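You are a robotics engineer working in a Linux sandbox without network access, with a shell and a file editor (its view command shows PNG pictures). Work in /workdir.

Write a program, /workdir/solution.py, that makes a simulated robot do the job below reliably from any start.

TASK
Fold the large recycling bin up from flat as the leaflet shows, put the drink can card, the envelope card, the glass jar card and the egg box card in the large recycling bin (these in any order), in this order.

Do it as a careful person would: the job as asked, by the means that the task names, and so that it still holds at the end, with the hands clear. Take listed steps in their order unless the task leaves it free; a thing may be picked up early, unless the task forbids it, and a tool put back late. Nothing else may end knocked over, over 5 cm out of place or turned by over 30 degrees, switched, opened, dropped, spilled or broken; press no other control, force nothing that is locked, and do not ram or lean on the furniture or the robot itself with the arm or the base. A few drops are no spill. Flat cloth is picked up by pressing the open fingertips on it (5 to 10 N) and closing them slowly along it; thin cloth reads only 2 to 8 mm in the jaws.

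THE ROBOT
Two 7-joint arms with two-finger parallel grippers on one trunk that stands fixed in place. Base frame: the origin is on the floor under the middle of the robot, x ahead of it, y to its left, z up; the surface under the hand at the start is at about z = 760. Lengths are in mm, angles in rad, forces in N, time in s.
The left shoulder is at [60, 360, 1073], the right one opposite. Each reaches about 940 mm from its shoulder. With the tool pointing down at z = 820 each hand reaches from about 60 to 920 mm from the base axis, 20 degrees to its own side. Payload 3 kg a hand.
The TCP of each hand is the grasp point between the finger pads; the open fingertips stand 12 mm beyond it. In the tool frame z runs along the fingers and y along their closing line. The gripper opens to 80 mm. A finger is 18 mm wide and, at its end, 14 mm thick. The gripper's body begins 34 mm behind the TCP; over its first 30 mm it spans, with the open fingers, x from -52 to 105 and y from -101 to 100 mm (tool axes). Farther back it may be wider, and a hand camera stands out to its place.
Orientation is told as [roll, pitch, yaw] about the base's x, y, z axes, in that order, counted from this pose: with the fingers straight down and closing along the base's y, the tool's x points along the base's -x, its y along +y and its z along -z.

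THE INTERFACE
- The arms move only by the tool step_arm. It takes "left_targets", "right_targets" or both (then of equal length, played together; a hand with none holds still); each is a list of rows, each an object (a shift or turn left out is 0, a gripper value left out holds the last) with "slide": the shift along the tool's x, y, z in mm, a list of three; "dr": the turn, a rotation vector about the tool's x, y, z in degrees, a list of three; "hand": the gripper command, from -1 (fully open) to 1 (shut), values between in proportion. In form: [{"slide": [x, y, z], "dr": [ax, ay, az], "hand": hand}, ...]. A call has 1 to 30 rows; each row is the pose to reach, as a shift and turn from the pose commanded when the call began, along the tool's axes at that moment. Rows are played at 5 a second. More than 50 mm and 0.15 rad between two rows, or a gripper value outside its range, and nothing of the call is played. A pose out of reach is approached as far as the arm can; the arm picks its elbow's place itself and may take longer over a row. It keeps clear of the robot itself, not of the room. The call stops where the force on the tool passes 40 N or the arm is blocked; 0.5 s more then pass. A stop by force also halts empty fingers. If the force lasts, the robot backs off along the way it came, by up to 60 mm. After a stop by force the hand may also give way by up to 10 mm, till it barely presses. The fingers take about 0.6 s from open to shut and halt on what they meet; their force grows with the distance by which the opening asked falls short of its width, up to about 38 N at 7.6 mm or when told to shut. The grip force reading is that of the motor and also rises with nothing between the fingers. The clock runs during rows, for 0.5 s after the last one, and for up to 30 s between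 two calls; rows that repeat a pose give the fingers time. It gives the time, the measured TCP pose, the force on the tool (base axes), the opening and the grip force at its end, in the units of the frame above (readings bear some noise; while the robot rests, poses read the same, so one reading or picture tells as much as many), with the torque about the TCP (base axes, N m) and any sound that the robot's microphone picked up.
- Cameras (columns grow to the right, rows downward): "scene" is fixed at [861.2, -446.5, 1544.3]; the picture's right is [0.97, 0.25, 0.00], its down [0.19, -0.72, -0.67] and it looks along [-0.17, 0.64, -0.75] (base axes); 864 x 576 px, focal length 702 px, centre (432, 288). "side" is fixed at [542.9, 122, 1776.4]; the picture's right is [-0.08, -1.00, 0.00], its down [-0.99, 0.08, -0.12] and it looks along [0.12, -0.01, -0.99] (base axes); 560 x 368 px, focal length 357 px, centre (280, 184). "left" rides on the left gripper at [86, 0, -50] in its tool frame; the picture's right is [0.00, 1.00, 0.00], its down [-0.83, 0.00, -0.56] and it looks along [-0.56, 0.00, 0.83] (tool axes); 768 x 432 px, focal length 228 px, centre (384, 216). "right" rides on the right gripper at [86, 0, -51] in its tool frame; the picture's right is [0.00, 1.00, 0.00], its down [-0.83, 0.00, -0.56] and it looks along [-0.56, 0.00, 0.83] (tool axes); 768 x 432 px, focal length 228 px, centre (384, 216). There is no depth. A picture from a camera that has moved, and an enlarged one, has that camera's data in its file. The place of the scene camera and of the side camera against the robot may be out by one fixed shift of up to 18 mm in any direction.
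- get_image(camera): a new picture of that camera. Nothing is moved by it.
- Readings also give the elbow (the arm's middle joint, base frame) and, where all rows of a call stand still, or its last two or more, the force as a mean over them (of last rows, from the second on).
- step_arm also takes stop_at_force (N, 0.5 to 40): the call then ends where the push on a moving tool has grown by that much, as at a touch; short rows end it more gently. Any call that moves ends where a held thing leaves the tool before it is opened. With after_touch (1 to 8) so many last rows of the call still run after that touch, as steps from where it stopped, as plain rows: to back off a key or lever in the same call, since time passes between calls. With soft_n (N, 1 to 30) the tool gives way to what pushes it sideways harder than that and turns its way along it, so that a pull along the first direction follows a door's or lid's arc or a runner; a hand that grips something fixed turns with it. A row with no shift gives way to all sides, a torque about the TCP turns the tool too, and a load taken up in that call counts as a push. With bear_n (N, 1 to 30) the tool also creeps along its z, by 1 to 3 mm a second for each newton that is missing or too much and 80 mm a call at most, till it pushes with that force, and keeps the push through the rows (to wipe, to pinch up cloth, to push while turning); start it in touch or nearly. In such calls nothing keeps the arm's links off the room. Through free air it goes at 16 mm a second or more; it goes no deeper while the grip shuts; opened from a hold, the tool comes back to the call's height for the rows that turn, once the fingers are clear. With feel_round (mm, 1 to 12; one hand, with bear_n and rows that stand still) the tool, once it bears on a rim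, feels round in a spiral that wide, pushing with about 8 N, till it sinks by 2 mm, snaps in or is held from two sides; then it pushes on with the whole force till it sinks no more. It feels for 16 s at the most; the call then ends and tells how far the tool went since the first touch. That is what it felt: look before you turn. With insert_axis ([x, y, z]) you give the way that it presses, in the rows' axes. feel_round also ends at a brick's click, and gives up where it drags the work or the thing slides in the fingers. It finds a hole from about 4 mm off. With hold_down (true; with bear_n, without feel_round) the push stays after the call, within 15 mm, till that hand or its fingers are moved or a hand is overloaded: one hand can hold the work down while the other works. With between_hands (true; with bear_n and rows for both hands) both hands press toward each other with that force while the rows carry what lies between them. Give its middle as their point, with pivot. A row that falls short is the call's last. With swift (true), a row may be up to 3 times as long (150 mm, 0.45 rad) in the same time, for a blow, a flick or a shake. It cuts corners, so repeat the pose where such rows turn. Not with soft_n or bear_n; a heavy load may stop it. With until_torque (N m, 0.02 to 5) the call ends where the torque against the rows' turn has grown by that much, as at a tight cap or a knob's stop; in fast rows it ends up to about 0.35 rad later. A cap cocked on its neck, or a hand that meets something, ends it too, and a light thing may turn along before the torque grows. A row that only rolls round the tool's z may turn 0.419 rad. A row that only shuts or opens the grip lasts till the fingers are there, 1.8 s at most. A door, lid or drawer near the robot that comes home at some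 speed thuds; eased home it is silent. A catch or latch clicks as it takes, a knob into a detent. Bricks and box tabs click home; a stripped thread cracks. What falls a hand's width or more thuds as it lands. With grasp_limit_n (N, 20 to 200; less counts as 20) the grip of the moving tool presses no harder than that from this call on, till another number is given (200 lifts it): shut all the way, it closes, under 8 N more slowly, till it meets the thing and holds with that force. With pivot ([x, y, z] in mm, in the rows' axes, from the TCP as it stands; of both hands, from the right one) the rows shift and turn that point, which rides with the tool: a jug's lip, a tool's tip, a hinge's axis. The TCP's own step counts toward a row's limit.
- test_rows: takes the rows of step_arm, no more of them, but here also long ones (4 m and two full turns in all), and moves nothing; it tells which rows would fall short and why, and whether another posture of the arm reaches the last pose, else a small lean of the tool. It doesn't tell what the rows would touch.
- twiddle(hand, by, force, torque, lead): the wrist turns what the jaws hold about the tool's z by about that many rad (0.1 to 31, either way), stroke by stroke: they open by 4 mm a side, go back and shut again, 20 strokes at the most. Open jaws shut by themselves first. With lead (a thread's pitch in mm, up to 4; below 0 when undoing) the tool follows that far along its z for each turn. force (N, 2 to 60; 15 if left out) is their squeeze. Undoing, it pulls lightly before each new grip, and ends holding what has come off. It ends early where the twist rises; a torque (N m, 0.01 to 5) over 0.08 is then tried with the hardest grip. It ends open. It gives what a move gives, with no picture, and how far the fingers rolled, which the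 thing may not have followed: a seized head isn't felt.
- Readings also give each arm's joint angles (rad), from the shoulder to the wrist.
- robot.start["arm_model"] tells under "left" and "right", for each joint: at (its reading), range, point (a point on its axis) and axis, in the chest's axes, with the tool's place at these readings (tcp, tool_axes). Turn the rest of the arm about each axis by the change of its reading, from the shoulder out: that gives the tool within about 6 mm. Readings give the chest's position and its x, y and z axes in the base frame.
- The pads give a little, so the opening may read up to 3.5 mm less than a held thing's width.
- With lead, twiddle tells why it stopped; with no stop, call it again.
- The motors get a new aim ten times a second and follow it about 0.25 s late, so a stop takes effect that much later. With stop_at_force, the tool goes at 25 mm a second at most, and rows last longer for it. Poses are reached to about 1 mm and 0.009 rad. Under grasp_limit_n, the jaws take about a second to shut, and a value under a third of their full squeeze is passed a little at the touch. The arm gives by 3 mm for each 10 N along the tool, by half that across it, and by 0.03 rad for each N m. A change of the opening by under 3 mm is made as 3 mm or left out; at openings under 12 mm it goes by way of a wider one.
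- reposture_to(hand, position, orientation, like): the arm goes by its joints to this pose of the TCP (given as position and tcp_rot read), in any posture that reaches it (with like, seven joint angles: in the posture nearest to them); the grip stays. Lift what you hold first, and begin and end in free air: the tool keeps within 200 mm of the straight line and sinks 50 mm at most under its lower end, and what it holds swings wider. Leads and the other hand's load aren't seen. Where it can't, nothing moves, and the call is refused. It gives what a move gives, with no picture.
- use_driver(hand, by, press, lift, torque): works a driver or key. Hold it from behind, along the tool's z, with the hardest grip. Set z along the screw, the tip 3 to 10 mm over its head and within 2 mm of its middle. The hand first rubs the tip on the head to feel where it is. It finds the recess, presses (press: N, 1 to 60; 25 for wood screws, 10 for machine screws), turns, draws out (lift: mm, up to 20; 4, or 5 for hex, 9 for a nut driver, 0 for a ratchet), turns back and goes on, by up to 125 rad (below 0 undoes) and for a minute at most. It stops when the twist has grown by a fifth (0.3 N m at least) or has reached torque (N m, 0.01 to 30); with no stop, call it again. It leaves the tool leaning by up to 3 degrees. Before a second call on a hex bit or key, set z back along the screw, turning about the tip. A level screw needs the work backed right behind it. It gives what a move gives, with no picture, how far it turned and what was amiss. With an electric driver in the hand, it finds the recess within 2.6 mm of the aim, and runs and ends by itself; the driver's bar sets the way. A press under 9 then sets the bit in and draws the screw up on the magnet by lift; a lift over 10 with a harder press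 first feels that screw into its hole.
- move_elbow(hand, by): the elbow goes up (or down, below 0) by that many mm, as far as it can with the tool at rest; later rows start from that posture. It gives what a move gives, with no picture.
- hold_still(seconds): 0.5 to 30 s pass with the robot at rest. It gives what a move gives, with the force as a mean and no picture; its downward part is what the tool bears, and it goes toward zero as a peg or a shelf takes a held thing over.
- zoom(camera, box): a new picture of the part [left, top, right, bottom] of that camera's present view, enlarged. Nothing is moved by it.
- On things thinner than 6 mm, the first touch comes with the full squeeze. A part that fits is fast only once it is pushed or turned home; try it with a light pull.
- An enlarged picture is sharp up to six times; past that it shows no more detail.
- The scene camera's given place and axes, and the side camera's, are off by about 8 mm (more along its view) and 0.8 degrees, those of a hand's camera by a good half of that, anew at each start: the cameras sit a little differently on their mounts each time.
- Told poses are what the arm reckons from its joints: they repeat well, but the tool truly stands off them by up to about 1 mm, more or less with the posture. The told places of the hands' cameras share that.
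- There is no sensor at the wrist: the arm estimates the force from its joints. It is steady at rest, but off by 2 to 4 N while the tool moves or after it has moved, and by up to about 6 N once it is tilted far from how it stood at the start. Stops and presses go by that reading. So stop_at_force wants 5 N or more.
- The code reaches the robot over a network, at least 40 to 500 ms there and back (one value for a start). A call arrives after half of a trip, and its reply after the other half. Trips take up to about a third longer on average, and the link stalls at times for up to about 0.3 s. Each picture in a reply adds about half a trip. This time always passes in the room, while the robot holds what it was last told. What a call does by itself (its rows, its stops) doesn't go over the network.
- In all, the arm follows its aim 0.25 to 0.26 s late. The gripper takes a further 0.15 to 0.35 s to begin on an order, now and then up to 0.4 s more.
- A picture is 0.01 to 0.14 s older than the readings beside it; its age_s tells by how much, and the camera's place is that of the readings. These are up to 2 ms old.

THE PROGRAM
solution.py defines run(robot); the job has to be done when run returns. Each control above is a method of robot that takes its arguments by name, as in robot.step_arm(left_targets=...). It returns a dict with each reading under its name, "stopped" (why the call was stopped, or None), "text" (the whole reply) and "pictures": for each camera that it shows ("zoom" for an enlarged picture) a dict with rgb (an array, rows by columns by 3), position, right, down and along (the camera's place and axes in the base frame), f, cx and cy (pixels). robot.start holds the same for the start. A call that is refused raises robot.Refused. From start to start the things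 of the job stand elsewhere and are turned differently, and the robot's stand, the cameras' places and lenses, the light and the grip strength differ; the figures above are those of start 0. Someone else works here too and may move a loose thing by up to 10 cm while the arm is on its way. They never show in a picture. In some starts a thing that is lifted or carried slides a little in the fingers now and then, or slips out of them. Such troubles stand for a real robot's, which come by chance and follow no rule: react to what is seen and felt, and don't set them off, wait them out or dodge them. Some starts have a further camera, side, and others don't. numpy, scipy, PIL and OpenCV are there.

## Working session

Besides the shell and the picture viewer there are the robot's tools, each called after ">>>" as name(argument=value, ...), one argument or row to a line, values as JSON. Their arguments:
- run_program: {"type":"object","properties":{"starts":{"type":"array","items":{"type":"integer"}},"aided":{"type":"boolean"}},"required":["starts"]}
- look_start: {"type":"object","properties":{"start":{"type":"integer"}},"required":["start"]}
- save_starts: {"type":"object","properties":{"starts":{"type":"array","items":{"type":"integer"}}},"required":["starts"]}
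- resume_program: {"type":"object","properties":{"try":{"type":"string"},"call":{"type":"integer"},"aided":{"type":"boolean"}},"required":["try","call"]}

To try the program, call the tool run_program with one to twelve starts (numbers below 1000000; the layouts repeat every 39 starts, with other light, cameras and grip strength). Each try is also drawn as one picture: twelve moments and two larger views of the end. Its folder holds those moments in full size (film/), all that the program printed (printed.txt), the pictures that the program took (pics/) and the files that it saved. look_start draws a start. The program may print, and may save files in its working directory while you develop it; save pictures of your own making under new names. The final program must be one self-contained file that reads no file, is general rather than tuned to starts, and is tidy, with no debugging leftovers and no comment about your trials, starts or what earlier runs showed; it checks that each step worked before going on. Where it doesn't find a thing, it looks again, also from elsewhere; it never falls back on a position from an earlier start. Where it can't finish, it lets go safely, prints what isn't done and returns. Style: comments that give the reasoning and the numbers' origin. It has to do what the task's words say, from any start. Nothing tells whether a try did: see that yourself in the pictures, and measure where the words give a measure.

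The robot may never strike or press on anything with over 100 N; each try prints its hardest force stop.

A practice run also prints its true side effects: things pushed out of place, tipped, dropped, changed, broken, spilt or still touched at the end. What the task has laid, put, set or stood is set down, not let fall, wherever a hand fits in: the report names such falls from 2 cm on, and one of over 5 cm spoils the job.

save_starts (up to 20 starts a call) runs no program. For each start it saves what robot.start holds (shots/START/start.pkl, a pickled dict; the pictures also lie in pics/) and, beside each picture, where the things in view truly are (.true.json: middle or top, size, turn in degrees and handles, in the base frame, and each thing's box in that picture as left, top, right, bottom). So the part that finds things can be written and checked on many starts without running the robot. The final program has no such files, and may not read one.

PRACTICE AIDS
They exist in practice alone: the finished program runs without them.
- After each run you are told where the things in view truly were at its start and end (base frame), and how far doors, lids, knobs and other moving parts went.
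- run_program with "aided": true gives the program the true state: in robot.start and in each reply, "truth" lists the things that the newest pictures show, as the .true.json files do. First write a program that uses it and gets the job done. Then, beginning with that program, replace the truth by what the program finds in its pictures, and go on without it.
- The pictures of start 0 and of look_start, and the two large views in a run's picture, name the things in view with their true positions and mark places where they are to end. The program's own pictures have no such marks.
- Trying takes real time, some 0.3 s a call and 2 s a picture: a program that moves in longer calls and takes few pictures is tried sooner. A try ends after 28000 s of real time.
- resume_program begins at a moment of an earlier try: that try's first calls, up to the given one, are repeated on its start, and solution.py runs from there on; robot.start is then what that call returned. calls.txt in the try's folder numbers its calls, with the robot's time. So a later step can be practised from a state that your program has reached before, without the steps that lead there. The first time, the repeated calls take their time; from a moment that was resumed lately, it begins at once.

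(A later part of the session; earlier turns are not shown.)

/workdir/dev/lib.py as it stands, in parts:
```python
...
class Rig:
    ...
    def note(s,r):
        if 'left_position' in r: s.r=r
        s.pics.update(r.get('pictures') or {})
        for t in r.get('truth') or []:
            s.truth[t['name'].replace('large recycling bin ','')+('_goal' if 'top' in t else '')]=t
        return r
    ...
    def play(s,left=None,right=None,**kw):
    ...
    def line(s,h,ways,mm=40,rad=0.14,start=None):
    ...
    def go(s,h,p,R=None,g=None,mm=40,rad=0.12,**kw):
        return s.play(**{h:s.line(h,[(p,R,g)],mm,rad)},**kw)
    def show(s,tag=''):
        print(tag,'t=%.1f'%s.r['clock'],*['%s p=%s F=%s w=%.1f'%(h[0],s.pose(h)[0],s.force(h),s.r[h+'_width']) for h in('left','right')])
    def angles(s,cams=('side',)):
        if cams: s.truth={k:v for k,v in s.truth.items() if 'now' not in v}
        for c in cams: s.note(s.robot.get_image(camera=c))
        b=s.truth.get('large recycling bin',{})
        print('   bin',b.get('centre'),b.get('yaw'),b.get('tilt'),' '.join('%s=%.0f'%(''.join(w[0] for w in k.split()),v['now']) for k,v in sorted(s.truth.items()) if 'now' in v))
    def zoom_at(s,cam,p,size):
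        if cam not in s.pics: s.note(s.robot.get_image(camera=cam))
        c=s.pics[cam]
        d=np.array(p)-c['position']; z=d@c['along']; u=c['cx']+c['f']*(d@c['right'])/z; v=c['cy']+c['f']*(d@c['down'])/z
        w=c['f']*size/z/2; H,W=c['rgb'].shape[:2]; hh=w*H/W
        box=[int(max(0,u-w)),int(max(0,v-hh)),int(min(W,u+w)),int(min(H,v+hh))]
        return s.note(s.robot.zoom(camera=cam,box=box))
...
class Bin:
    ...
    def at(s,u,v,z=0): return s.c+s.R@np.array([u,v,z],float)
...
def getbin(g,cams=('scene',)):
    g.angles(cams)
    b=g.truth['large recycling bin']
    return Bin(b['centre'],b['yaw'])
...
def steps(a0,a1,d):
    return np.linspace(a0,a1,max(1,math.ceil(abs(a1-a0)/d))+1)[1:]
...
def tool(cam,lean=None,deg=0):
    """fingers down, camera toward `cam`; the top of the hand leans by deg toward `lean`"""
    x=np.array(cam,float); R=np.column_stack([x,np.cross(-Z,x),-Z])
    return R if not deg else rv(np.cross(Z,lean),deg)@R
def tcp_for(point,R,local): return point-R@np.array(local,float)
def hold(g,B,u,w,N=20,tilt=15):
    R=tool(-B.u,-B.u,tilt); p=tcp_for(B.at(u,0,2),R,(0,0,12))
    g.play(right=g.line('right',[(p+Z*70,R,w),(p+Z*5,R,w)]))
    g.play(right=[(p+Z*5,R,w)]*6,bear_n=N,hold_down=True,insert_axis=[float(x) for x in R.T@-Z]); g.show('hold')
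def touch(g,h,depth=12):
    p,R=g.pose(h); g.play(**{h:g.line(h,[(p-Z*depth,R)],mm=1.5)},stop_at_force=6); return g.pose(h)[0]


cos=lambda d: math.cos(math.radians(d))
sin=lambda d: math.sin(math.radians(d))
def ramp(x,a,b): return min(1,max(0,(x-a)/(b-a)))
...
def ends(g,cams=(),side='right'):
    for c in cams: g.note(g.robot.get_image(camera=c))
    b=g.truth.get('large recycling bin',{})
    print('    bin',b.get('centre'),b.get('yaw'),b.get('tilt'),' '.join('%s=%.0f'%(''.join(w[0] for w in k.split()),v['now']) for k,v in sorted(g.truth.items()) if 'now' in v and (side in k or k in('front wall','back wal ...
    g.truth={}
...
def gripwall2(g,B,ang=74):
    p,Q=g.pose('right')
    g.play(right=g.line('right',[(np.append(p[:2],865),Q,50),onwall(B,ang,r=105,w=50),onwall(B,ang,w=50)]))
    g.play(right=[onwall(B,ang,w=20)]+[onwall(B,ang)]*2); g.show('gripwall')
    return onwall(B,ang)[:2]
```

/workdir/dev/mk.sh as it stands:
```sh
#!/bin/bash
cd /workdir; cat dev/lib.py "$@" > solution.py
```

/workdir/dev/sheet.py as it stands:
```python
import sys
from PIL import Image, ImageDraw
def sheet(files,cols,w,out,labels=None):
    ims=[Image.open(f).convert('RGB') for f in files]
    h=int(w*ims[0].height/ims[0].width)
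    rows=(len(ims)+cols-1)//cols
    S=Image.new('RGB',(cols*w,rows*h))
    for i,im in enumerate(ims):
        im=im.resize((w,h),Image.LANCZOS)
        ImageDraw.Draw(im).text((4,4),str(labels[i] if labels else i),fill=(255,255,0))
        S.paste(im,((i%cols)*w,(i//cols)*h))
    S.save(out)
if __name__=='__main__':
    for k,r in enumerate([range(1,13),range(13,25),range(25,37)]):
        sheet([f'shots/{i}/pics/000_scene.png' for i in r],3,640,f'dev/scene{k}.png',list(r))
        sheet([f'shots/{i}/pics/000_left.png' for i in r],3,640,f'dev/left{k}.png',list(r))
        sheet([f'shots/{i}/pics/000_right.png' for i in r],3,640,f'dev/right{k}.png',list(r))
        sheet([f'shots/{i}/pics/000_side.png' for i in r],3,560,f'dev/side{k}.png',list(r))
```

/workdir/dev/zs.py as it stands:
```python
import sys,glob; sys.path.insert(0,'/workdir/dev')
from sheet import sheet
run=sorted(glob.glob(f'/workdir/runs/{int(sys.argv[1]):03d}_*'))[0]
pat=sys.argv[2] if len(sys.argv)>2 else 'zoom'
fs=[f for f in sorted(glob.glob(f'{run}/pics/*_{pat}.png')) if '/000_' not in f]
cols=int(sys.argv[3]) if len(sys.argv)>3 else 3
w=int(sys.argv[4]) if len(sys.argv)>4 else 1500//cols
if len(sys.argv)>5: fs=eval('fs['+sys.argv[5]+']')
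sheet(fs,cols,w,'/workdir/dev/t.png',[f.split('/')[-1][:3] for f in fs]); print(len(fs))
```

>>> resume_program(
  try="029_start17",
  call=54,
  aided=true,
)

```text
start 17: the program ran to its end; ended at 104 s after 16 calls; force stops 0; side effects: big bin back is still touched; picture: runs/030_start17/film.png
truly, at the start (base frame, mm): large recycling bin middle [634.0, 206.0, 761.0], turned 89.0 degrees; drink can card middle [639.0, -148.0, 786.0], turned -113.0 degrees; large recycling bin top [630.0, 206.0, 762.0], turned 89.0 degrees; envelope card middle [603.0, -233.0, 786.0], turned -113.0 degrees; glass jar card middle [681.0, -191.0, 786.0], turned -113.0 degrees; egg box card middle [645.0, -276.0, 786.0], turned -113.0 degrees; large recycling bin back wall middle [554.0, 208.0, 761.0], turned to -0.0 degrees (shut 90.0, open 0.0); large recycling bin left back ear middle [554.0, 113.0, 761.0], turned to 0.0 degrees (shut 90.0, open 0.0); large recycling bin left outer wall middle [631.0, 102.0, 761.0], turned to 0.0 degrees (shut 90.0, open 0.0); large recycling bin left wall top middle [631.0, 71.0, 761.0], turned to -0.0 degrees (shut 90.0, open 0.0); large recycling bin front wall middle [714.0, 204.0, 761.0], turned to -0.0 degrees (shut 90.0, open 0.0); large recycling bin right back ear middle [559.0, 304.0, 761.0], turned to -0.0 degrees (shut 90.0, open 0.0); large recycling bin left front ear middle [709.0, 109.0, 761.0], turned to -0.0 degrees (shut 90.0, open 0.0); large recycling bin right outer wall middle [637.0, 311.0, 761.0], turned to 0.0 degrees (shut 90.0, open 0.0); large recycling bin left inner wall middle [630.0, 41.0, 761.0], turned to -0.0 degrees (shut 90.0, open 0.0); glue tube card middle [663.0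, -234.0, 786.0], turned -113.0 degrees
truly, at the end (base frame, mm): large recycling bin middle [638.0, 207.0, 761.0], turned 88.0 degrees; drink can card middle [639.0, -148.0, 786.0], turned -113.0 degrees; large recycling bin top [634.0, 207.0, 762.0], turned 88.0 degrees; envelope card middle [603.0, -233.0, 786.0], turned -113.0 degrees; glass jar card middle [681.0, -191.0, 786.0], turned -113.0 degrees; egg box card middle [645.0, -276.0, 786.0], turned -113.0 degrees; large recycling bin left back ear middle [583.0, 113.0, 788.0], turned to -2.1 degrees (shut 90.0, open 0.0); large recycling bin back wall middle [587.0, 208.0, 790.0], turned to 89.6 degrees (shut 90.0, open 0.0); large recycling bin left outer wall middle [634.0, 102.0, 761.0], turned to 0.4 degrees (shut 90.0, open 0.0); large recycling bin left wall top middle [633.0, 71.0, 761.0], turned to -0.3 degrees (shut 90.0, open 0.0); large recycling bin left front ear middle [696.0, 109.0, 786.0], turned to -1.8 degrees (shut 90.0, open 0.0); large recycling bin left inner wall middle [632.0, 41.0, 762.0], turned to 0.7 degrees (shut 90.0, open 0.0); large recycling bin front wall middle [700.0, 204.0, 788.0], turned to 68.2 degrees (shut 90.0, open 0.0); large recycling bin right wall top middle [643.0, 319.0, 807.0], turned to 28.4 degrees (shut 90.0, open 0.0); large recycling bin right back ear middle [612.0, 282.0, 788.0], turned to 86.7 degrees (shut 90.0, open 0.0); large recycling bin right inner wall middle [642.0, 296.0, 824.0], turned to 70.7 degrees (shut 90.0, open 0.0)
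truly, parts that move: large recycling bin back wall turns from 90 (shut) to 0 (open) degrees: -0 at the start, -0 to 90.2 on the way, 89.6 at the end; large recycling bin left back ear turns from 90 (shut) to 0 (open) degrees: 0 at the start, -2.1 to 0 on the way, -2.1 at the end; large recycling bin left outer wall turns from 90 (shut) to 0 (open) degrees: 0 at the start, -1.1 to 0.5 on the way, 0.4 at the end; large recycling bin left wall top turns from 90 (shut) to 0 (open) degrees: -0 at the start, -0.4 to -0 on the way, -0.3 at the end; large recycling bin front wall turns from 90 (shut) to 0 (open) degrees: -0 at the start, -0 to 77.1 on the way, 68.2 at the end; large recycling bin right back ear turns from 90 (shut) to 0 (open) degrees: -0 at the start, -0 to 90.1 on the way, 86.7 at the end; large recycling bin left front ear turns from 90 (shut) to 0 (open) degrees: -0 at the start, -1.8 to -0 on the way, -1.8 at the end; large recycling bin right outer wall turns from 90 (shut) to 0 (open) degrees: 0 at the start, 0 to 90.5 on the way, 90.4 at the end
z49 t=94.0 l p=[640.7 266.6 820.3] F=[ 0.1 -1.2  0. ] w=37.4 r p=[585.  148.6 805.1] F=[ 0.7  1.9 -1. ] w=1.5
    None []
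    bin [638.0, 207.0, 761.0] 88.0 0 bw=90 fw=69 rbe=89 rfe=89 riw=60 row=88 rwt=57
z22 t=96.8 l p=[641.5 269.9 794.9] F=[-0.4 -3.   2.7] w=29.2 r p=[584.9 149.  805.1] F=[ 0.9  3.1 -2. ] w=1.5
    None []
    bin [638.0, 207.0, 761.0] 88.0 0 bw=90 fw=69 rbe=89 rfe=89 riw=107 row=89 rwt=42
w12 t=98.7 l p=[641.6 277.7 791.5] F=[-0.6 -2.7  1.4] w=12.6 r p=[584.8 149.1 805.1] F=[ 0.1  3.2 -1.1] w=1.5
    None []
    bin [638.0, 207.0, 761.0] 88.0 0 bw=90 fw=69 rbe=90 rfe=90 riw=122 row=90 rwt=48
shut t=100.4 l p=[641.8 280.2 791.7] F=[1.5 1.  0.1] w=5.5 r p=[584.9 148.5 805.2] F=[-1.2 -1.6  0.6] w=1.5
    None []
    bin [638.0, 206.0, 761.0] 88.0 0 bw=90 fw=68 rbe=90 rfe=90 riw=128 row=90 rwt=52
clock: 100.4
left_position: [641.8, 280.2, 791.7]
left_tcp_rot: [0.004, 0.002, -0.033]
left_force: [1.5, 1.0, 0.1]
left_mean force: [0.45, -0.8, 0.97]
left_torque: [0.22, -0.32, -0.2]
left_width: 5.5
left_gripper_force: 36.8
left_joint angles: [0.234, 0.576, -0.093, 2.059, 0.096, 0.511, 0.038]
left_elbow: [296.0, 311.1, 1292.9]
right_position: [584.9, 148.5, 805.2]
right_tcp_rot: [-0.004, -0.44, 1.538]
right_force: [-1.2, -1.6, 0.6]
right_mean force: [-0.24, 0.8, -0.48]
right_torque: [0.16, 0.1, 0.16]
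right_width: 1.5
right_gripper_force: 37.4
right_joint angles: [0.288, 0.909, 0.506, 1.67, -0.096, 0.367, -0.888]
right_elbow: [330.1, -238.0, 1210.1]
left joints allow a turn about the tool's z of: [4.363, -2.618]
chest position: [0.2, 0.2, 1073.0]
chest axes: [[1.0, 0.0, 0.0], [0.0, 1.0, 0.0], [0.0, 0.0, 1.0]]
open t=103.3 l p=[645.7 406.  910.2] F=[-0.1 -1.6  0.2] w=29.6 r p=[585.1 148.6 805.2] F=[-0.5  0.9  0.7] w=1.5
    None []
    bin [638.0, 207.0, 761.0] 88.0 0 bw=90 fw=68 rbe=87 riw=71 rwt=28
```

```bash
cd /workdir; python3 dev/zs.py 30 zoom 3 520
```

```text
5
```

View /workdir/dev/t.png

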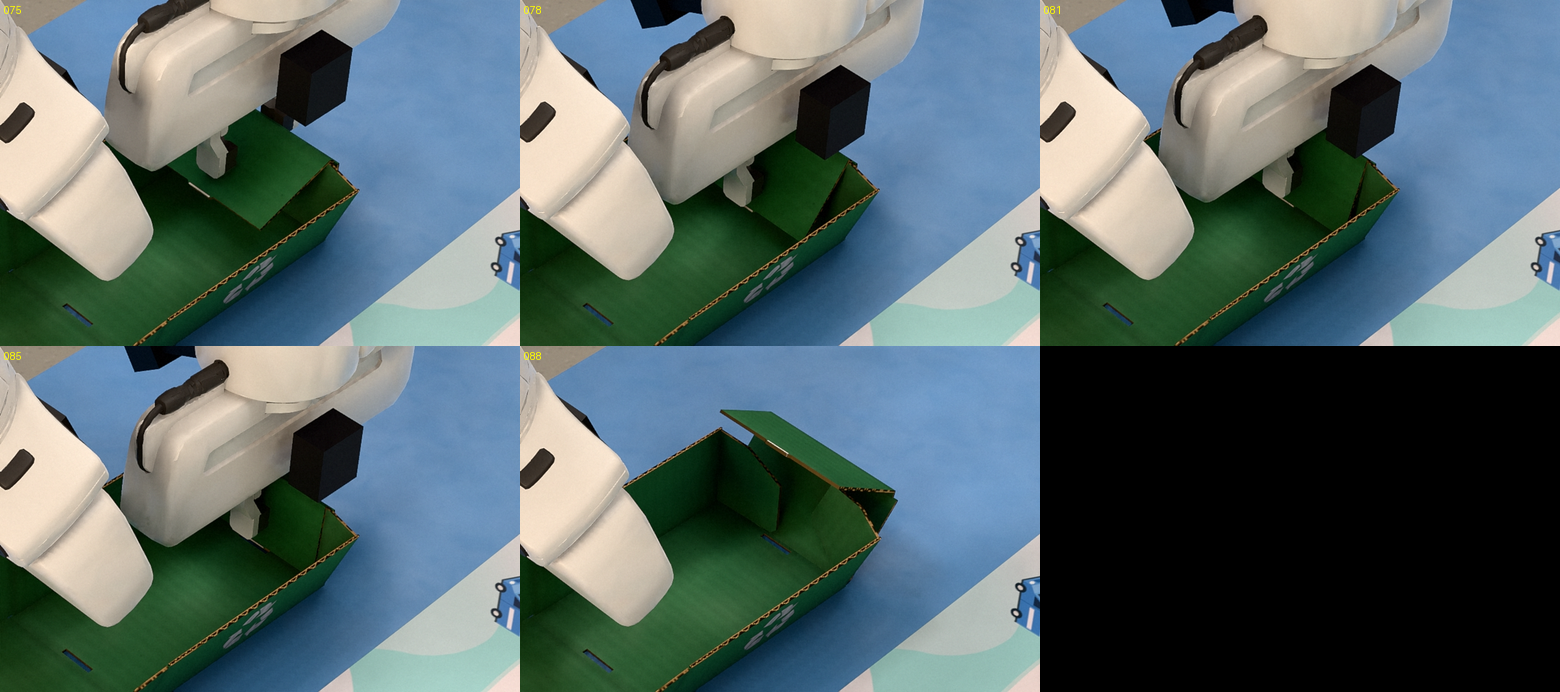

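```bash
cd /workdir; cat >> dev/lib.py <<'EOF'
def wall2(g,B,s,u=-10,tops=(165,)):
    n=B.v*s; H=B.at(u,51*s,1)
    R=tool(B.u,-n,2); lead=np.array([0,-14*np.sign(R[:,1]@n),12])
    P=lambda d,z: (tcp_for(H+n*d+Z*z,R,lead),R,0)
    g.play(left=g.line('left',[P(64,90),P(64,3)]))
    p=touch(g,'left'); z0=(p+R@lead)[2]-761+0.2; g.show('touch %.2f'%z0)
    def A(t):
        if t<=90: return P((53-1*ramp(t,0,45))*cos(t),z0+52*sin(t)-8*ramp(t,50,80))
        r=44+4*ramp(t,90,140)
        return P(r*cos(t)+sin(t),r*sin(t)-cos(t))
    g.play(left=g.line('left',[A(0)],mm=3)+[A(0)]+[A(t) for t in (2,4,7,10,14,18)]+[A(t) for t in steps(18,138,8)])
    for top in tops:
        g.play(left=[A(t) for t in steps(90 if top!=tops[0] else 138,top,6)]); g.show('top %d'%top); g.angles(['scene'])
        g.play(left=[A(t) for t in steps(top,70,15)]); g.angles(['scene'])
    g.play(left=[P(25,45),P(25,90)])
EOF
cat > dev/e18.py <<'EOF'
def run(robot):
    g=Rig(robot); B=Bin((634,206),89)
    hold(g,B,-152,76,25)
    B=getbin(g)
    wall2(g,B,-1,tops=(145,145,157,163,168,173))
    g.zoom_at('scene',B.at(0,0,20),400)
EOF
dev/mk.sh dev/e18.py
```

```text
(no output)
```

>>> run_program(
  starts=[17],
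  aided=true,
)

```text
start 17: the program crashed; ended at 20 s after 11 calls; force stops 0; side effects: big bin left inner is still touched; picture: runs/031_start17/film.png
truly, at the start (base frame, mm): large recycling bin middle [634.0, 206.0, 761.0], turned 89.0 degrees; drink can card middle [639.0, -148.0, 786.0], turned -113.0 degrees; large recycling bin top [630.0, 206.0, 762.0], turned 89.0 degrees; envelope card middle [603.0, -233.0, 786.0], turned -113.0 degrees; glass jar card middle [681.0, -191.0, 786.0], turned -113.0 degrees; egg box card middle [645.0, -276.0, 786.0], turned -113.0 degrees; large recycling bin back wall middle [554.0, 208.0, 761.0], turned to -0.0 degrees (shut 90.0, open 0.0); large recycling bin left back ear middle [554.0, 113.0, 761.0], turned to 0.0 degrees (shut 90.0, open 0.0); large recycling bin left outer wall middle [631.0, 102.0, 761.0], turned to 0.0 degrees (shut 90.0, open 0.0); large recycling bin left wall top middle [631.0, 71.0, 761.0], turned to -0.0 degrees (shut 90.0, open 0.0); large recycling bin front wall middle [714.0, 204.0, 761.0], turned to -0.0 degrees (shut 90.0, open 0.0); large recycling bin right back ear middle [559.0, 304.0, 761.0], turned to -0.0 degrees (shut 90.0, open 0.0); large recycling bin left front ear middle [709.0, 109.0, 761.0], turned to -0.0 degrees (shut 90.0, open 0.0); large recycling bin right outer wall middle [637.0, 311.0, 761.0], turned to 0.0 degrees (shut 90.0, open 0.0); large recycling bin left inner wall middle [630.0, 41.0, 761.0], turned to -0.0 degrees (shut 90.0, open 0.0); glue tube card middle [663.0, -234.0, 786.0], turned -113.0 degrees
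truly, at the end (base frame, mm): large recycling bin middle [634.0, 207.0, 761.0], turned 89.0 degrees; drink can card middle [639.0, -148.0, 786.0], turned -113.0 degrees; large recycling bin top [630.0, 207.0, 762.0], turned 89.0 degrees; envelope card middle [603.0, -233.0, 786.0], turned -113.0 degrees; glass jar card middle [681.0, -191.0, 786.0], turned -113.0 degrees; egg box card middle [645.0, -276.0, 786.0], turned -113.0 degrees; large recycling bin left inner wall middle [631.0, 42.0, 761.0], turned to 1.1 degrees (shut 90.0, open 0.0); large recycling bin left wall top middle [631.0, 72.0, 761.0], turned to -1.0 degrees (shut 90.0, open 0.0); large recycling bin front wall middle [693.0, 206.0, 789.0], turned to 74.5 degrees (shut 90.0, open 0.0); large recycling bin left outer wall middle [632.0, 103.0, 761.0], turned to -0.0 degrees (shut 90.0, open 0.0); large recycling bin left front ear middle [691.0, 110.0, 787.0], turned to -1.0 degrees (shut 90.0, open 0.0); large recycling bin left back ear middle [554.0, 113.0, 761.0], turned to 0.2 degrees (shut 90.0, open 0.0); banana peel card middle [795.0, 225.0, 762.0], turned -59.0 degrees; large recycling bin right front ear middle [694.0, 302.0, 787.0], turned to -1.0 degrees (shut 90.0, open 0.0); cracked cup card middle [825.0, 155.0, 762.0], turned -89.0 degrees; light bulb card middle [790.0, 85.0, 762.0], turned -57.0 degrees
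truly, parts that move: large recycling bin back wall turns from 90 (shut) to 0 (open) degrees: -0 at the start, -0 to -0 on the way, 0 at the end; large recycling bin left back ear turns from 90 (shut) to 0 (open) degrees: 0 at the start, 0 to 0.2 on the way, 0.2 at the end; large recycling bin left outer wall turns from 90 (shut) to 0 (open) degrees: 0 at the start, -0.1 to 0 on the way, -0 at the end; large recycling bin left wall top turns from 90 (shut) to 0 (open) degrees: -0 at the start, -1 to -0 on the way, -1 at the end; large recycling bin front wall turns from 90 (shut) to 0 (open) degrees: -0 at the start, -0 to 142.6 on the way, 74.5 at the end; large recycling bin right back ear turns from 90 (shut) to 0 (open) degrees: -0 at the start, -0 to -0 on the way, -0 at the end; large recycling bin left front ear turns from 90 (shut) to 0 (open) degrees: -0 at the start, -3.5 to -0 on the way, -1 at the end; large recycling bin right outer wall turns from 90 (shut) to 0 (open) degrees: 0 at the start, 0 to 0.3 on the way, -0 at the end
hold t=5.3 l p=[595.3 179.7 995.2] F=[-0.5 -0.2  0.3] w=79.9 r p=[631.3  51.4 775.5] F=[-7.6 -5.1 26.3] w=75.8
   bin [634.0, 206.0, 761.0] 89.0 0 bw=0 fw=-0 lbe=0 lfe=-0 liw=1 low=-0 lwt=-0
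touch 0.62 t=10.8 l p=[762.  193.9 773.9] F=[1.  0.2 2. ] w=0.0 r p=[631.5  51.5 775.5] F=[-6.6 -4.5 24.5] w=75.8
top 145 t=17.7 l p=[660.5 195.7 802.8] F=[5.4 0.2 1.2] w=0.0 r p=[631.8  52.  775.5] F=[-8.1 -4.5 26.3] w=75.8
   bin [633.0, 207.0, 761.0] 89.0 0 bw=0 fw=143 lbe=0 lfe=-4 liw=1 low=-0 lwt=-1 rfe=-4 row=-0
   bin [634.0, 207.0, 761.0] 89.0 0 fw=74 lbe=0 lfe=-1 liw=1 low=-0 lwt=-1 rfe=-1
Traceback (most recent call last):
  File "solution.py", line 217, in run
    wall2(g,B,-1,tops=(145,145,157,163,168,173))
    ~~~~~^^^^^^^^^^^^^^^^^^^^^^^^^^^^^^^^^^^^^^^
  File "solution.py", line 210, in wall2
    g.play(left=[A(t) for t in steps(90 if top!=tops[0] else 138,top,6)]); g.show('top %d'%top); g.angles(['scene'])
    ~~~~~~^^^^^^^^^^^^^^^^^^^^^^^^^^^^^^^^^^^^^^^^^^^^^^^^^^^^^^^^^^^^^^^
  File "solution.py", line 38, in play
    r=s.note(s.robot.step_arm(**a,**kw))
             ~~~~~~~~~~~~~~~~^^^^^^^^^^
Refused: row 1 steps farther than a row can; nothing moved
```

```bash
cd /workdir; python3 - <<'EOF'
s=open('dev/lib.py').read()
s=s.replace("""    for top in tops:
        g.play(left=[A(t) for t in steps(90 if top!=tops[0] else 138,top,6)])""","""    for k,top in enumerate(tops):
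        g.play(left=[A(t) for t in steps(70 if k else 138,top,6)])""")
open('dev/lib.py','w').write(s)
EOF
dev/mk.sh dev/e18.py
```

```text
(no output)
```

>>> run_program(
  starts=[17],
  aided=true,
)

```text
start 17: the program ran to its end; ended at 53 s after 32 calls; force stops 0; side effects: big bin left inner is still touched; picture: runs/032_start17/film.png
truly, at the start (base frame, mm): large recycling bin middle [634.0, 206.0, 761.0], turned 89.0 degrees; drink can card middle [639.0, -148.0, 786.0], turned -113.0 degrees; large recycling bin top [630.0, 206.0, 762.0], turned 89.0 degrees; envelope card middle [603.0, -233.0, 786.0], turned -113.0 degrees; glass jar card middle [681.0, -191.0, 786.0], turned -113.0 degrees; egg box card middle [645.0, -276.0, 786.0], turned -113.0 degrees; large recycling bin back wall middle [554.0, 208.0, 761.0], turned to -0.0 degrees (shut 90.0, open 0.0); large recycling bin left back ear middle [554.0, 113.0, 761.0], turned to 0.0 degrees (shut 90.0, open 0.0); large recycling bin left outer wall middle [631.0, 102.0, 761.0], turned to 0.0 degrees (shut 90.0, open 0.0); large recycling bin left wall top middle [631.0, 71.0, 761.0], turned to -0.0 degrees (shut 90.0, open 0.0); large recycling bin front wall middle [714.0, 204.0, 761.0], turned to -0.0 degrees (shut 90.0, open 0.0); large recycling bin right back ear middle [559.0, 304.0, 761.0], turned to -0.0 degrees (shut 90.0, open 0.0); large recycling bin left front ear middle [709.0, 109.0, 761.0], turned to -0.0 degrees (shut 90.0, open 0.0); large recycling bin right outer wall middle [637.0, 311.0, 761.0], turned to 0.0 degrees (shut 90.0, open 0.0); large recycling bin left inner wall middle [630.0, 41.0, 761.0], turned to -0.0 degrees (shut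 90.0, open 0.0); glue tube card middle [663.0, -234.0, 786.0], turned -113.0 degrees
truly, at the end (base frame, mm): large recycling bin middle [635.0, 207.0, 761.0], turned 89.0 degrees; drink can card middle [639.0, -148.0, 786.0], turned -113.0 degrees; large recycling bin top [631.0, 207.0, 762.0], turned 89.0 degrees; envelope card middle [603.0, -233.0, 786.0], turned -113.0 degrees; glass jar card middle [681.0, -191.0, 786.0], turned -113.0 degrees; egg box card middle [645.0, -276.0, 786.0], turned -113.0 degrees; large recycling bin left inner wall middle [631.0, 42.0, 761.0], turned to 1.1 degrees (shut 90.0, open 0.0); large recycling bin left wall top middle [632.0, 72.0, 761.0], turned to -1.0 degrees (shut 90.0, open 0.0); large recycling bin left outer wall middle [632.0, 103.0, 761.0], turned to -0.0 degrees (shut 90.0, open 0.0); large recycling bin left front ear middle [690.0, 111.0, 788.0], turned to -18.9 degrees (shut 90.0, open 0.0); large recycling bin front wall middle [685.0, 206.0, 790.0], turned to 91.2 degrees (shut 90.0, open 0.0); large recycling bin left back ear middle [555.0, 113.0, 761.0], turned to 0.2 degrees (shut 90.0, open 0.0); banana peel card middle [795.0, 225.0, 762.0], turned -59.0 degrees; large recycling bin right front ear middle [694.0, 300.0, 788.0], turned to -18.9 degrees (shut 90.0, open 0.0); cracked cup card middle [825.0, 155.0, 762.0], turned -89.0 degrees; light bulb card middle [790.0, 85.0, 762.0], turned -57.0 degrees
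truly, parts that move: large recycling bin back wall turns from 90 (shut) to 0 (open) degrees: -0 at the start, -0 to -0 on the way, 0 at the end; large recycling bin left back ear turns from 90 (shut) to 0 (open) degrees: 0 at the start, 0 to 0.2 on the way, 0.2 at the end; large recycling bin left outer wall turns from 90 (shut) to 0 (open) degrees: 0 at the start, -0.1 to 0 on the way, -0 at the end; large recycling bin left wall top turns from 90 (shut) to 0 (open) degrees: -0 at the start, -1 to -0 on the way, -1 at the end; large recycling bin front wall turns from 90 (shut) to 0 (open) degrees: -0 at the start, -0 to 158.2 on the way, 91.2 at the end; large recycling bin right back ear turns from 90 (shut) to 0 (open) degrees: -0 at the start, -0 to -0 on the way, -0 at the end; large recycling bin left front ear turns from 90 (shut) to 0 (open) degrees: -0 at the start, -27.9 to -0 on the way, -18.9 at the end; large recycling bin right outer wall turns from 90 (shut) to 0 (open) degrees: 0 at the start, 0 to 0.3 on the way, 0.2 at the end
hold t=5.3 l p=[595.3 179.7 995.2] F=[-0.5 -0.2  0.3] w=79.9 r p=[631.3  51.4 775.5] F=[-7.6 -5.1 26.3] w=75.8
   bin [634.0, 206.0, 761.0] 89.0 0 bw=0 fw=-0 lbe=0 lfe=-0 liw=1 low=-0 lwt=-0
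touch 0.62 t=10.8 l p=[762.  193.9 773.9] F=[1.  0.2 2. ] w=0.0 r p=[631.5  51.5 775.5] F=[-6.6 -4.5 24.5] w=75.8
top 145 t=17.7 l p=[660.5 195.7 802.8] F=[5.4 0.2 1.2] w=0.0 r p=[631.8  52.  775.5] F=[-8.1 -4.5 26.3] w=75.8
   bin [633.0, 207.0, 761.0] 89.0 0 bw=0 fw=143 lbe=0 lfe=-4 liw=1 low=-0 lwt=-1 rfe=-4 row=-0
   bin [634.0, 207.0, 761.0] 89.0 0 fw=74 lbe=0 lfe=-1 liw=1 low=-0 lwt=-1 rfe=-1
top 145 t=23.1 l p=[661.  195.2 802.8] F=[4.5 0.7 1.5] w=0.0 r p=[632.2  52.1 775.5] F=[-4.5 -2.9 24.8] w=75.8
   bin [634.0, 207.0, 761.0] 89.0 0 bw=0 fw=143 lbe=0 lfe=-4 liw=1 low=-0 lwt=-1 rfe=-4 row=-0
   bin [634.0, 207.0, 761.0] 89.0 0 fw=78 lbe=0 lfe=-1 liw=1 low=-0 lwt=-1 rfe=-1
top 157 t=28.8 l p=[657.2 195.6 799.1] F=[ 7.1  1.5 10. ] w=0.0 r p=[632.2  52.  775.6] F=[-4.3 -2.9 24.9] w=76.2
   bin [634.0, 207.0, 761.0] 89.0 0 bw=0 fw=149 lbe=0 lfe=-10 liw=1 low=-0 lwt=-1 rfe=-10 row=0
   bin [634.0, 207.0, 761.0] 89.0 0 fw=83 lbe=0 lfe=-1 liw=1 low=-0 lwt=-1 rfe=-1
top 163 t=35.7 l p=[655.3 196.1 796.1] F=[ 3.   1.7 13.3] w=0.0 r p=[632.3  52.  775.6] F=[-3.6 -2.6 24.4] w=76.2
   bin [634.0, 207.0, 761.0] 89.0 0 bw=0 fw=153 lbe=0 lfe=-16 liw=1 low=0 lwt=-1 rfe=-16 row=0
   bin [634.0, 207.0, 761.0] 89.0 0 fw=86 lbe=0 lfe=-7 liw=1 low=-0 lwt=-1 rfe=-7
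top 168 t=42.2 l p=[655.6 195.7 794.6] F=[ 4.   1.5 17.5] w=0.0 r p=[632.4  52.  775.6] F=[-2.5 -2.  23.4] w=76.2
   bin [634.0, 207.0, 761.0] 89.0 0 bw=0 fw=154 lbe=0 lfe=-22 liw=1 low=0 lwt=-1 rfe=-22 row=0
   bin [634.0, 207.0, 761.0] 89.0 0 fw=89 lbe=0 lfe=-10 liw=1 low=-0 lwt=-1 rfe=-10
top 173 t=49.1 l p=[654.5 195.6 792.5] F=[ 0.1  2.2 23.2] w=0.0 r p=[632.5  52.1 775.6] F=[-2.7 -2.3 23.9] w=76.2
   bin [634.0, 207.0, 761.0] 89.0 0 bw=0 fw=158 lbe=0 lfe=-28 liw=1 low=0 lwt=-1 rfe=-28 row=0
   bin [635.0, 207.0, 761.0] 89.0 0 fw=91 lbe=0 lfe=-19 liw=1 low=-0 lwt=-1 rfe=-19
```

```bash
cd /workdir; head -12 runs/032_start17/calls.txt; cat > dev/e19.py <<'EOF'
def run(robot):
    g=Rig(robot); B=Bin((634,207),89); s=-1; u=-10
    n=B.v*s; H=B.at(u,51*s,1)
    R=tool(B.u,-n,2); lead=np.array([0,-14*np.sign(R[:,1]@n),12])
    P=lambda d,z: (tcp_for(H+n*d+Z*z,R,lead),R,0)
    def A(t):
        r=44+4*ramp(t,90,140)
        return P(r*cos(t)+sin(t),r*sin(t)-cos(t))
    def seq(*a):
        return [A(t) for x,y in zip(a,a[1:]) for t in steps(x,y,15)]
    def fw(tag):
        g.truth={}; g.note(robot.get_image(camera='scene')); print(tag,g.r['clock'],g.truth['front wall']['now'])
    g.play(left=seq(70,145)); robot.hold_still(seconds=10); g.play(left=seq(145,70)); fw('dwell10')
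    g.play(left=seq(70,145,70)); fw('1 quick')
    g.play(left=seq(70,145,70,145,70)); fw('2 quick')
    g.play(left=seq(70,145,115,145,115,145,115,145,70)); fw('4 short')
    g.play(left=seq(70,145,70,145,70,145,70)); fw('3 quick')
    robot.hold_still(seconds=15); fw('rest15')
EOF
dev/mk.sh dev/e19.py
```

```text
1 3.4 s step_arm
2 5.3 s step_arm
3 5.4 s get_image
4 9.2 s step_arm
5 10.8 s step_arm
6 16.7 s step_arm
7 17.7 s step_arm
8 17.9 s get_image
9 19.6 s step_arm
10 19.7 s get_image
11 23.1 s step_arm
12 23.2 s get_image
```

>>> resume_program(
  try="032_start17",
  call=10,
  aided=true,
)

```text
start 17: the program ran to its end; ended at 70 s after 14 calls; force stops 0; side effects: big bin left inner is still touched; picture: runs/033_start17/film.png
truly, at the start (base frame, mm): large recycling bin middle [634.0, 206.0, 761.0], turned 89.0 degrees; drink can card middle [639.0, -148.0, 786.0], turned -113.0 degrees; large recycling bin top [630.0, 206.0, 762.0], turned 89.0 degrees; envelope card middle [603.0, -233.0, 786.0], turned -113.0 degrees; glass jar card middle [681.0, -191.0, 786.0], turned -113.0 degrees; egg box card middle [645.0, -276.0, 786.0], turned -113.0 degrees; large recycling bin back wall middle [554.0, 208.0, 761.0], turned to -0.0 degrees (shut 90.0, open 0.0); large recycling bin left back ear middle [554.0, 113.0, 761.0], turned to 0.0 degrees (shut 90.0, open 0.0); large recycling bin left outer wall middle [631.0, 102.0, 761.0], turned to 0.0 degrees (shut 90.0, open 0.0); large recycling bin left wall top middle [631.0, 71.0, 761.0], turned to -0.0 degrees (shut 90.0, open 0.0); large recycling bin front wall middle [714.0, 204.0, 761.0], turned to -0.0 degrees (shut 90.0, open 0.0); large recycling bin right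 back ear middle [559.0, 304.0, 761.0], turned to -0.0 degrees (shut 90.0, open 0.0); large recycling bin left front ear middle [709.0, 109.0, 761.0], turned to -0.0 degrees (shut 90.0, open 0.0); large recycling bin right outer wall middle [637.0, 311.0, 761.0], turned to 0.0 degrees (shut 90.0, open 0.0); large recycling bin left inner wall middle [630.0, 41.0, 761.0], turned to -0.0 degrees (shut 90.0, open 0.0); glue tube card middle [663.0, -234.0, 786.0], turned -113.0 degrees
truly, at the end (base frame, mm): large recycling bin middle [635.0, 207.0, 761.0], turned 89.0 degrees; drink can card middle [639.0, -148.0, 786.0], turned -113.0 degrees; large recycling bin top [631.0, 207.0, 762.0], turned 89.0 degrees; envelope card middle [603.0, -233.0, 786.0], turned -113.0 degrees; glass jar card middle [681.0, -191.0, 786.0], turned -113.0 degrees; egg box card middle [645.0, -276.0, 786.0], turned -113.0 degrees; large recycling bin left inner wall middle [631.0, 42.0, 761.0], turned to 1.1 degrees (shut 90.0, open 0.0); large recycling bin left wall top middle [632.0, 72.0, 761.0], turned to -1.0 degrees (shut 90.0, open 0.0); large recycling bin front wall middle [688.0, 206.0, 790.0], turned to 85.4 degrees (shut 90.0, open 0.0); large recycling bin left outer wall middle [632.0, 103.0, 761.0], turned to -0.0 degrees (shut 90.0, open 0.0); large recycling bin left front ear middle [686.0, 111.0, 788.0], turned to -1.3 degrees (shut 90.0, open 0.0); large recycling bin left back ear middle [555.0, 113.0, 761.0], turned to 0.2 degrees (shut 90.0, open 0.0); banana peel card middle [795.0, 225.0, 762.0], turned -59.0 degrees; large recycling bin right front ear middle [690.0, 302.0, 788.0], turned to -1.3 degrees (shut 90.0, open 0.0); cracked cup card middle [825.0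, 155.0, 762.0], turned -89.0 degrees; light bulb card middle [790.0, 85.0, 762.0], turned -57.0 degrees
truly, parts that move: large recycling bin back wall turns from 90 (shut) to 0 (open) degrees: -0 at the start, -0 to 0.1 on the way, 0.1 at the end; large recycling bin left back ear turns from 90 (shut) to 0 (open) degrees: 0 at the start, 0 to 0.2 on the way, 0.2 at the end; large recycling bin left outer wall turns from 90 (shut) to 0 (open) degrees: 0 at the start, -0.1 to 0 on the way, -0 at the end; large recycling bin left wall top turns from 90 (shut) to 0 (open) degrees: -0 at the start, -1 to -0 on the way, -1 at the end; large recycling bin front wall turns from 90 (shut) to 0 (open) degrees: -0 at the start, -0 to 143.6 on the way, 85.4 at the end; large recycling bin right back ear turns from 90 (shut) to 0 (open) degrees: -0 at the start, -0 to -0 on the way, -0 at the end; large recycling bin left front ear turns from 90 (shut) to 0 (open) degrees: -0 at the start, -6.2 to -0 on the way, -1.3 at the end; large recycling bin right outer wall turns from 90 (shut) to 0 (open) degrees: 0 at the start, 0 to 0.3 on the way, 0 at the end
dwell10 33.8 85.4
1 quick 36.6 85.4
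2 quick 41.5 85.4
4 short 47.0 85.4
3 quick 54.0 85.4
rest15 54.0 85.4
```

```bash
cd /workdir; cat >> dev/lib.py <<'EOF'
def wall3(g,B,s,u=-5,top=160,dwell=8):
    n=B.v*s; H=B.at(u,51*s,1)
    R=tool(B.u,-n,2); lead=np.array([0,-14*np.sign(R[:,1]@n),12])
    P=lambda d,z: (tcp_for(H+n*d+Z*z,R,lead),R,0)
    g.play(left=g.line('left',[P(64,90),P(64,3)]))
    p=touch(g,'left'); z0=(p+R@lead)[2]-761+0.2; g.show('touch %.2f'%z0)
    def A(t):
        if t<=90: return P((53-1*ramp(t,0,45))*cos(t),z0+52*sin(t)-8*ramp(t,50,80))
        r=44+4*ramp(t,90,140)
        return P(r*cos(t)+sin(t),r*sin(t)-cos(t))
    g.play(left=g.line('left',[A(0)],mm=3)+[A(0)]+[A(t) for t in (2,4,7,10,14,18)]+[A(t) for t in steps(18,top,8)]); g.show('top'); g.angles(['scene'])
    g.note(g.robot.hold_still(seconds=dwell))
    g.play(left=[A(t) for t in steps(top,80,15)]+[P(25,45),P(25,90)]); g.angles(['scene'])
def ear2(g,B,s,zt=15,w=32,dbg=True):
    n=B.v*s; R=tool(B.u)
    def A(b,up=0):
        r=38 if b<=90 else 24+8*ramp(b,90,140)
        cu=73.4+r*cos(b)+sin(b); cn=51-r*sin(b)+cos(b)+(14 if b<=90 else 0)
        return (B.at(cu+9,s*(cn+w/2),zt+12+up),R,w)
    def look(tag):
        if dbg: g.show(tag); g.truth={}; g.zoom_at('scene',B.at(70,0,40),300); ends(g,['left'])
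    g.play(left=g.line('left',[A(-20,55),A(-20)]))
    g.play(left=[A(b) for b in steps(-20,40,8)]); look('b40')
    g.play(left=[A(b) for b in steps(40,90,10)]); look('b90')
    g.play(left=[A(b) for b in steps(90,150,10)]); look('b150')
    p=B.at(73.4-24,s*50,zt+12)
    g.play(left=[(p,R,0)]*4+[(p,R,w)]*4+[(p+Z*30,R,w),(p+Z*60,R,w)]); look('done')
EOF
cat > dev/e20.py <<'EOF'
def run(robot):
    g=Rig(robot); B=Bin((634,206),89)
    hold(g,B,-152,76,25)
    for s in (1,-1):
        B=getbin(g)
        wall3(g,B,s)
    g.go('left',B.at(160,0,120),tool(B.u))
    B=getbin(g)
    gripwall2(g,B,89); B=getbin(g)
    for s in (-1,1): ear2(g,B,s)
EOF
dev/mk.sh dev/e20.py
```

```text
(no output)
```

>>> run_program(
  starts=[17],
  aided=true,
)

```text
start 17: the program ran to its end; ended at 85 s after 49 calls; force stops 1, the hardest at 40 N; side effects: big bin back is still touched; picture: runs/034_start17/film.png
truly, at the start (base frame, mm): large recycling bin middle [634.0, 206.0, 761.0], turned 89.0 degrees; drink can card middle [639.0, -148.0, 786.0], turned -113.0 degrees; large recycling bin top [630.0, 206.0, 762.0], turned 89.0 degrees; envelope card middle [603.0, -233.0, 786.0], turned -113.0 degrees; glass jar card middle [681.0, -191.0, 786.0], turned -113.0 degrees; egg box card middle [645.0, -276.0, 786.0], turned -113.0 degrees; large recycling bin back wall middle [554.0, 208.0, 761.0], turned to -0.0 degrees (shut 90.0, open 0.0); large recycling bin left back ear middle [554.0, 113.0, 761.0], turned to 0.0 degrees (shut 90.0, open 0.0); large recycling bin left outer wall middle [631.0, 102.0, 761.0], turned to 0.0 degrees (shut 90.0, open 0.0); large recycling bin left wall top middle [631.0, 71.0, 761.0], turned to -0.0 degrees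 (shut 90.0, open 0.0); large recycling bin front wall middle [714.0, 204.0, 761.0], turned to -0.0 degrees (shut 90.0, open 0.0); large recycling bin right back ear middle [559.0, 304.0, 761.0], turned to -0.0 degrees (shut 90.0, open 0.0); large recycling bin left front ear middle [709.0, 109.0, 761.0], turned to -0.0 degrees (shut 90.0, open 0.0); large recycling bin right outer wall middle [637.0, 311.0, 761.0], turned to 0.0 degrees (shut 90.0, open 0.0); large recycling bin left inner wall middle [630.0, 41.0, 761.0], turned to -0.0 degrees (shut 90.0, open 0.0); glue tube card middle [663.0, -234.0, 786.0], turned -113.0 degrees
truly, at the end (base frame, mm): large recycling bin middle [635.0, 197.0, 762.0], turned 88.0 degrees; drink can card middle [639.0, -148.0, 786.0], turned -113.0 degrees; large recycling bin top [631.0, 197.0, 763.0], turned 88.0 degrees; envelope card middle [603.0, -233.0, 786.0], turned -113.0 degrees; glass jar card middle [681.0, -191.0, 786.0], turned -113.0 degrees; egg box card middle [645.0, -276.0, 786.0], turned -113.0 degrees; large recycling bin left back ear middle [576.0, 104.0, 789.0], turned to -12.0 degrees (shut 90.0, open 0.0); large recycling bin back wall middle [584.0, 198.0, 791.0], turned to 90.1 degrees (shut 90.0, open 0.0); large recycling bin right back ear middle [584.0, 294.0, 790.0], turned to -9.2 degrees (shut 90.0, open 0.0); large recycling bin left outer wall middle [631.0, 92.0, 762.0], turned to 0.7 degrees (shut 90.0, open 0.0); large recycling bin right front ear middle [673.0, 269.0, 794.0], turned to 89.5 degrees (shut 90.0, open 0.0); large recycling bin left wall top middle [629.0, 62.0, 762.0], turned to -0.2 degrees (shut 90.0, open 0.0); large recycling bin right outer wall middle [639.0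, 301.0, 762.0], turned to -2.4 degrees (shut 90.0, open 0.0); large recycling bin left front ear middle [692.0, 99.0, 787.0], turned to -12.3 degrees (shut 90.0, open 0.0); large recycling bin front wall middle [692.0, 194.0, 790.0], turned to 78.0 degrees (shut 90.0, open 0.0); large recycling bin right wall top middle [640.0, 332.0, 761.0], turned to 1.2 degrees (shut 90.0, open 0.0)
truly, parts that move: large recycling bin back wall turns from 90 (shut) to 0 (open) degrees: -0 at the start, -0 to 153.6 on the way, 90.1 at the end; large recycling bin left back ear turns from 90 (shut) to 0 (open) degrees: 0 at the start, -27.5 to 0 on the way, -12 at the end; large recycling bin left outer wall turns from 90 (shut) to 0 (open) degrees: 0 at the start, -0.1 to 4.5 on the way, 0.7 at the end; large recycling bin left wall top turns from 90 (shut) to 0 (open) degrees: -0 at the start, -1 to -0 on the way, -0.2 at the end; large recycling bin front wall turns from 90 (shut) to 0 (open) degrees: -0 at the start, -0 to 153.7 on the way, 78 at the end; large recycling bin right back ear turns from 90 (shut) to 0 (open) degrees: -0 at the start, -27.5 to -0 on the way, -9.2 at the end; large recycling bin left front ear turns from 90 (shut) to 0 (open) degrees: -0 at the start, -27.6 to 1.3 on the way, -12.3 at the end; large recycling bin right outer wall turns from 90 (shut) to 0 (open) degrees: 0 at the start, -14 to 0.1 on the way, -2.4 at the end
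, 206.0, 761.0] 87.0 0 bw=91 fw=0 lbe=-12 lfe=1 liw=1 low=-0 lwt=-1 rbe=-12 row=0
   bin [641.0, 206.0, 761.0] 87.0 0 bw=91 fw=0 lbe=-12 lfe=1 liw=1 low=-0 lwt=-1 rbe=-12 row=0
touch 0.72 t=33.7 l p=[769.5 194.1 774. ] F=[-0.1  0.8  1.7] w=0.0 r p=[634.8  51.6 775.6] F=[-2.  -1.8 24.7] w=76.2
top t=40.1 l p=[663.3 199.5 797.4] F=[ 6.5 -2.2 10.8] w=0.0 r p=[634.3  51.8 775.3] F=[-3.3 -1.2 24.6] w=76.2
   bin [637.0, 207.0, 761.0] 88.0 0 bw=91 fw=148 lbe=-12 lfe=-9 liw=1 low=-0 lwt=-1 rbe=-12 rfe=-9 row=0
   bin [638.0, 207.0, 761.0] 88.0 0 fw=91 lbe=-12 lfe=-12 liw=1 low=-0 lwt=-1 rfe=-12
   bin [638.0, 207.0, 761.0] 88.0 0 lbe=-12 lfe=-12 liw=1 low=-0 lwt=-1 rbe=-12 rfe=-12 riw=0 row=0 rwt=0
gripwall t=58.7 l p=[650.7 365.4 880. ] F=[ 0.2 -0.6 -1. ] w=0.0 r p=[582.8 148.1 804.2] F=[-0.9  0.1 -1.8] w=1.5
   bin [636.0, 207.0, 761.0] 88.0 0 bw=89 fw=91 lbe=-12 lfe=-12 liw=1 low=0 lwt=-1 rfe=-12 riw=0 rwt=0
b40 t=63.6 l p=[699.8 320.9 788.6] F=[7.  7.8 1.3] w=31.1 r p=[582.3 146.4 805.2] F=[-5.5 -8.1  2.2] w=1.9
    bin [634.0, 207.0, 764.0] 89.0 2 bw=91 fw=108 rfe=22 riw=0 row=-6 rwt=4
STOPPED stopped in row 5 (left hand): the force on the tool passed its limit at 40 N (the readings
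b90 t=65.9 l p=[686.  303.8 793.8] F=[2.2 0.1 1.8] w=31.8 r p=[580.9 138.2 805.3] F=[-2.1 -1.   0.3] w=1.5
    bin [633.0, 200.0, 767.0] 88.0 4 bw=91 rbe=-12 rfe=50 riw=4 row=-14 rwt=4
b150 t=68.2 l p=[687.8 260.7 785.8] F=[-2.7  0.6  1.1] w=32.2 r p=[581.9 138.6 804.8] F=[-0.3 -0.4 -0.6] w=1.5
    bin [635.0, 196.0, 762.0] 87.0 1 bw=90 fw=89 rbe=-12 rfe=135 row=-3 rwt=1
done t=71.8 l p=[687.7 254.3 846.8] F=[ 1.1 -1.2 -0.1] w=32.2 r p=[581.9 138.8 804.7] F=[-0.4  0.4 -0.4] w=1.5
    bin [635.0, 197.0, 763.0] 88.0 1 bw=90 fw=78 rfe=90 row=-4 rwt=1
b40 t=76.5 l p=[582.7 320.8 786.9] F=[-0.7  0.   0.3] w=32.2 r p=[581.9 138.4 804.9] F=[-0.1  1.4 -1.2] w=1.5
    bin [635.0, 196.0, 762.0] 88.0 0 bw=90 rbe=-9 rfe=90 riw=1 row=-2 rwt=1
b90 t=78.6 l p=[596.3 291.6 787.1] F=[ 0.   0.4 -0.7] w=32.2 r p=[582.  138.5 804.9] F=[-0.2  1.2 -1. ] w=1.5
    bin [635.0, 196.0, 762.0] 88.0 0 bw=90 rbe=-9 rfe=90 riw=1 row=-2 rwt=1
b150 t=80.9 l p=[587.3 263.8 787.5] F=[ 0.6 -1.3  1.1] w=32.2 r p=[581.9 138.4 804.9] F=[-0.2  1.1 -0.8] w=1.5
    bin [635.0, 196.0, 762.0] 88.0 0 bw=90 rbe=-9 rfe=90 riw=1 row=-2 rwt=1
done t=84.6 l p=[587.9 258.2 846.2] F=[-0.1 -0.1  0.3] w=31.4 r p=[582.1 138.8 805. ] F=[ 0.4  1.5 -0.4] w=1.5
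    bin [635.0, 197.0, 762.0] 88.0 1 bw=90 fw=78 rbe=-9 rfe=90 row=-2 rwt=1
```

```bash
cd /workdir; python3 dev/zs.py 34 zoom 4 400
```

```text
8
```

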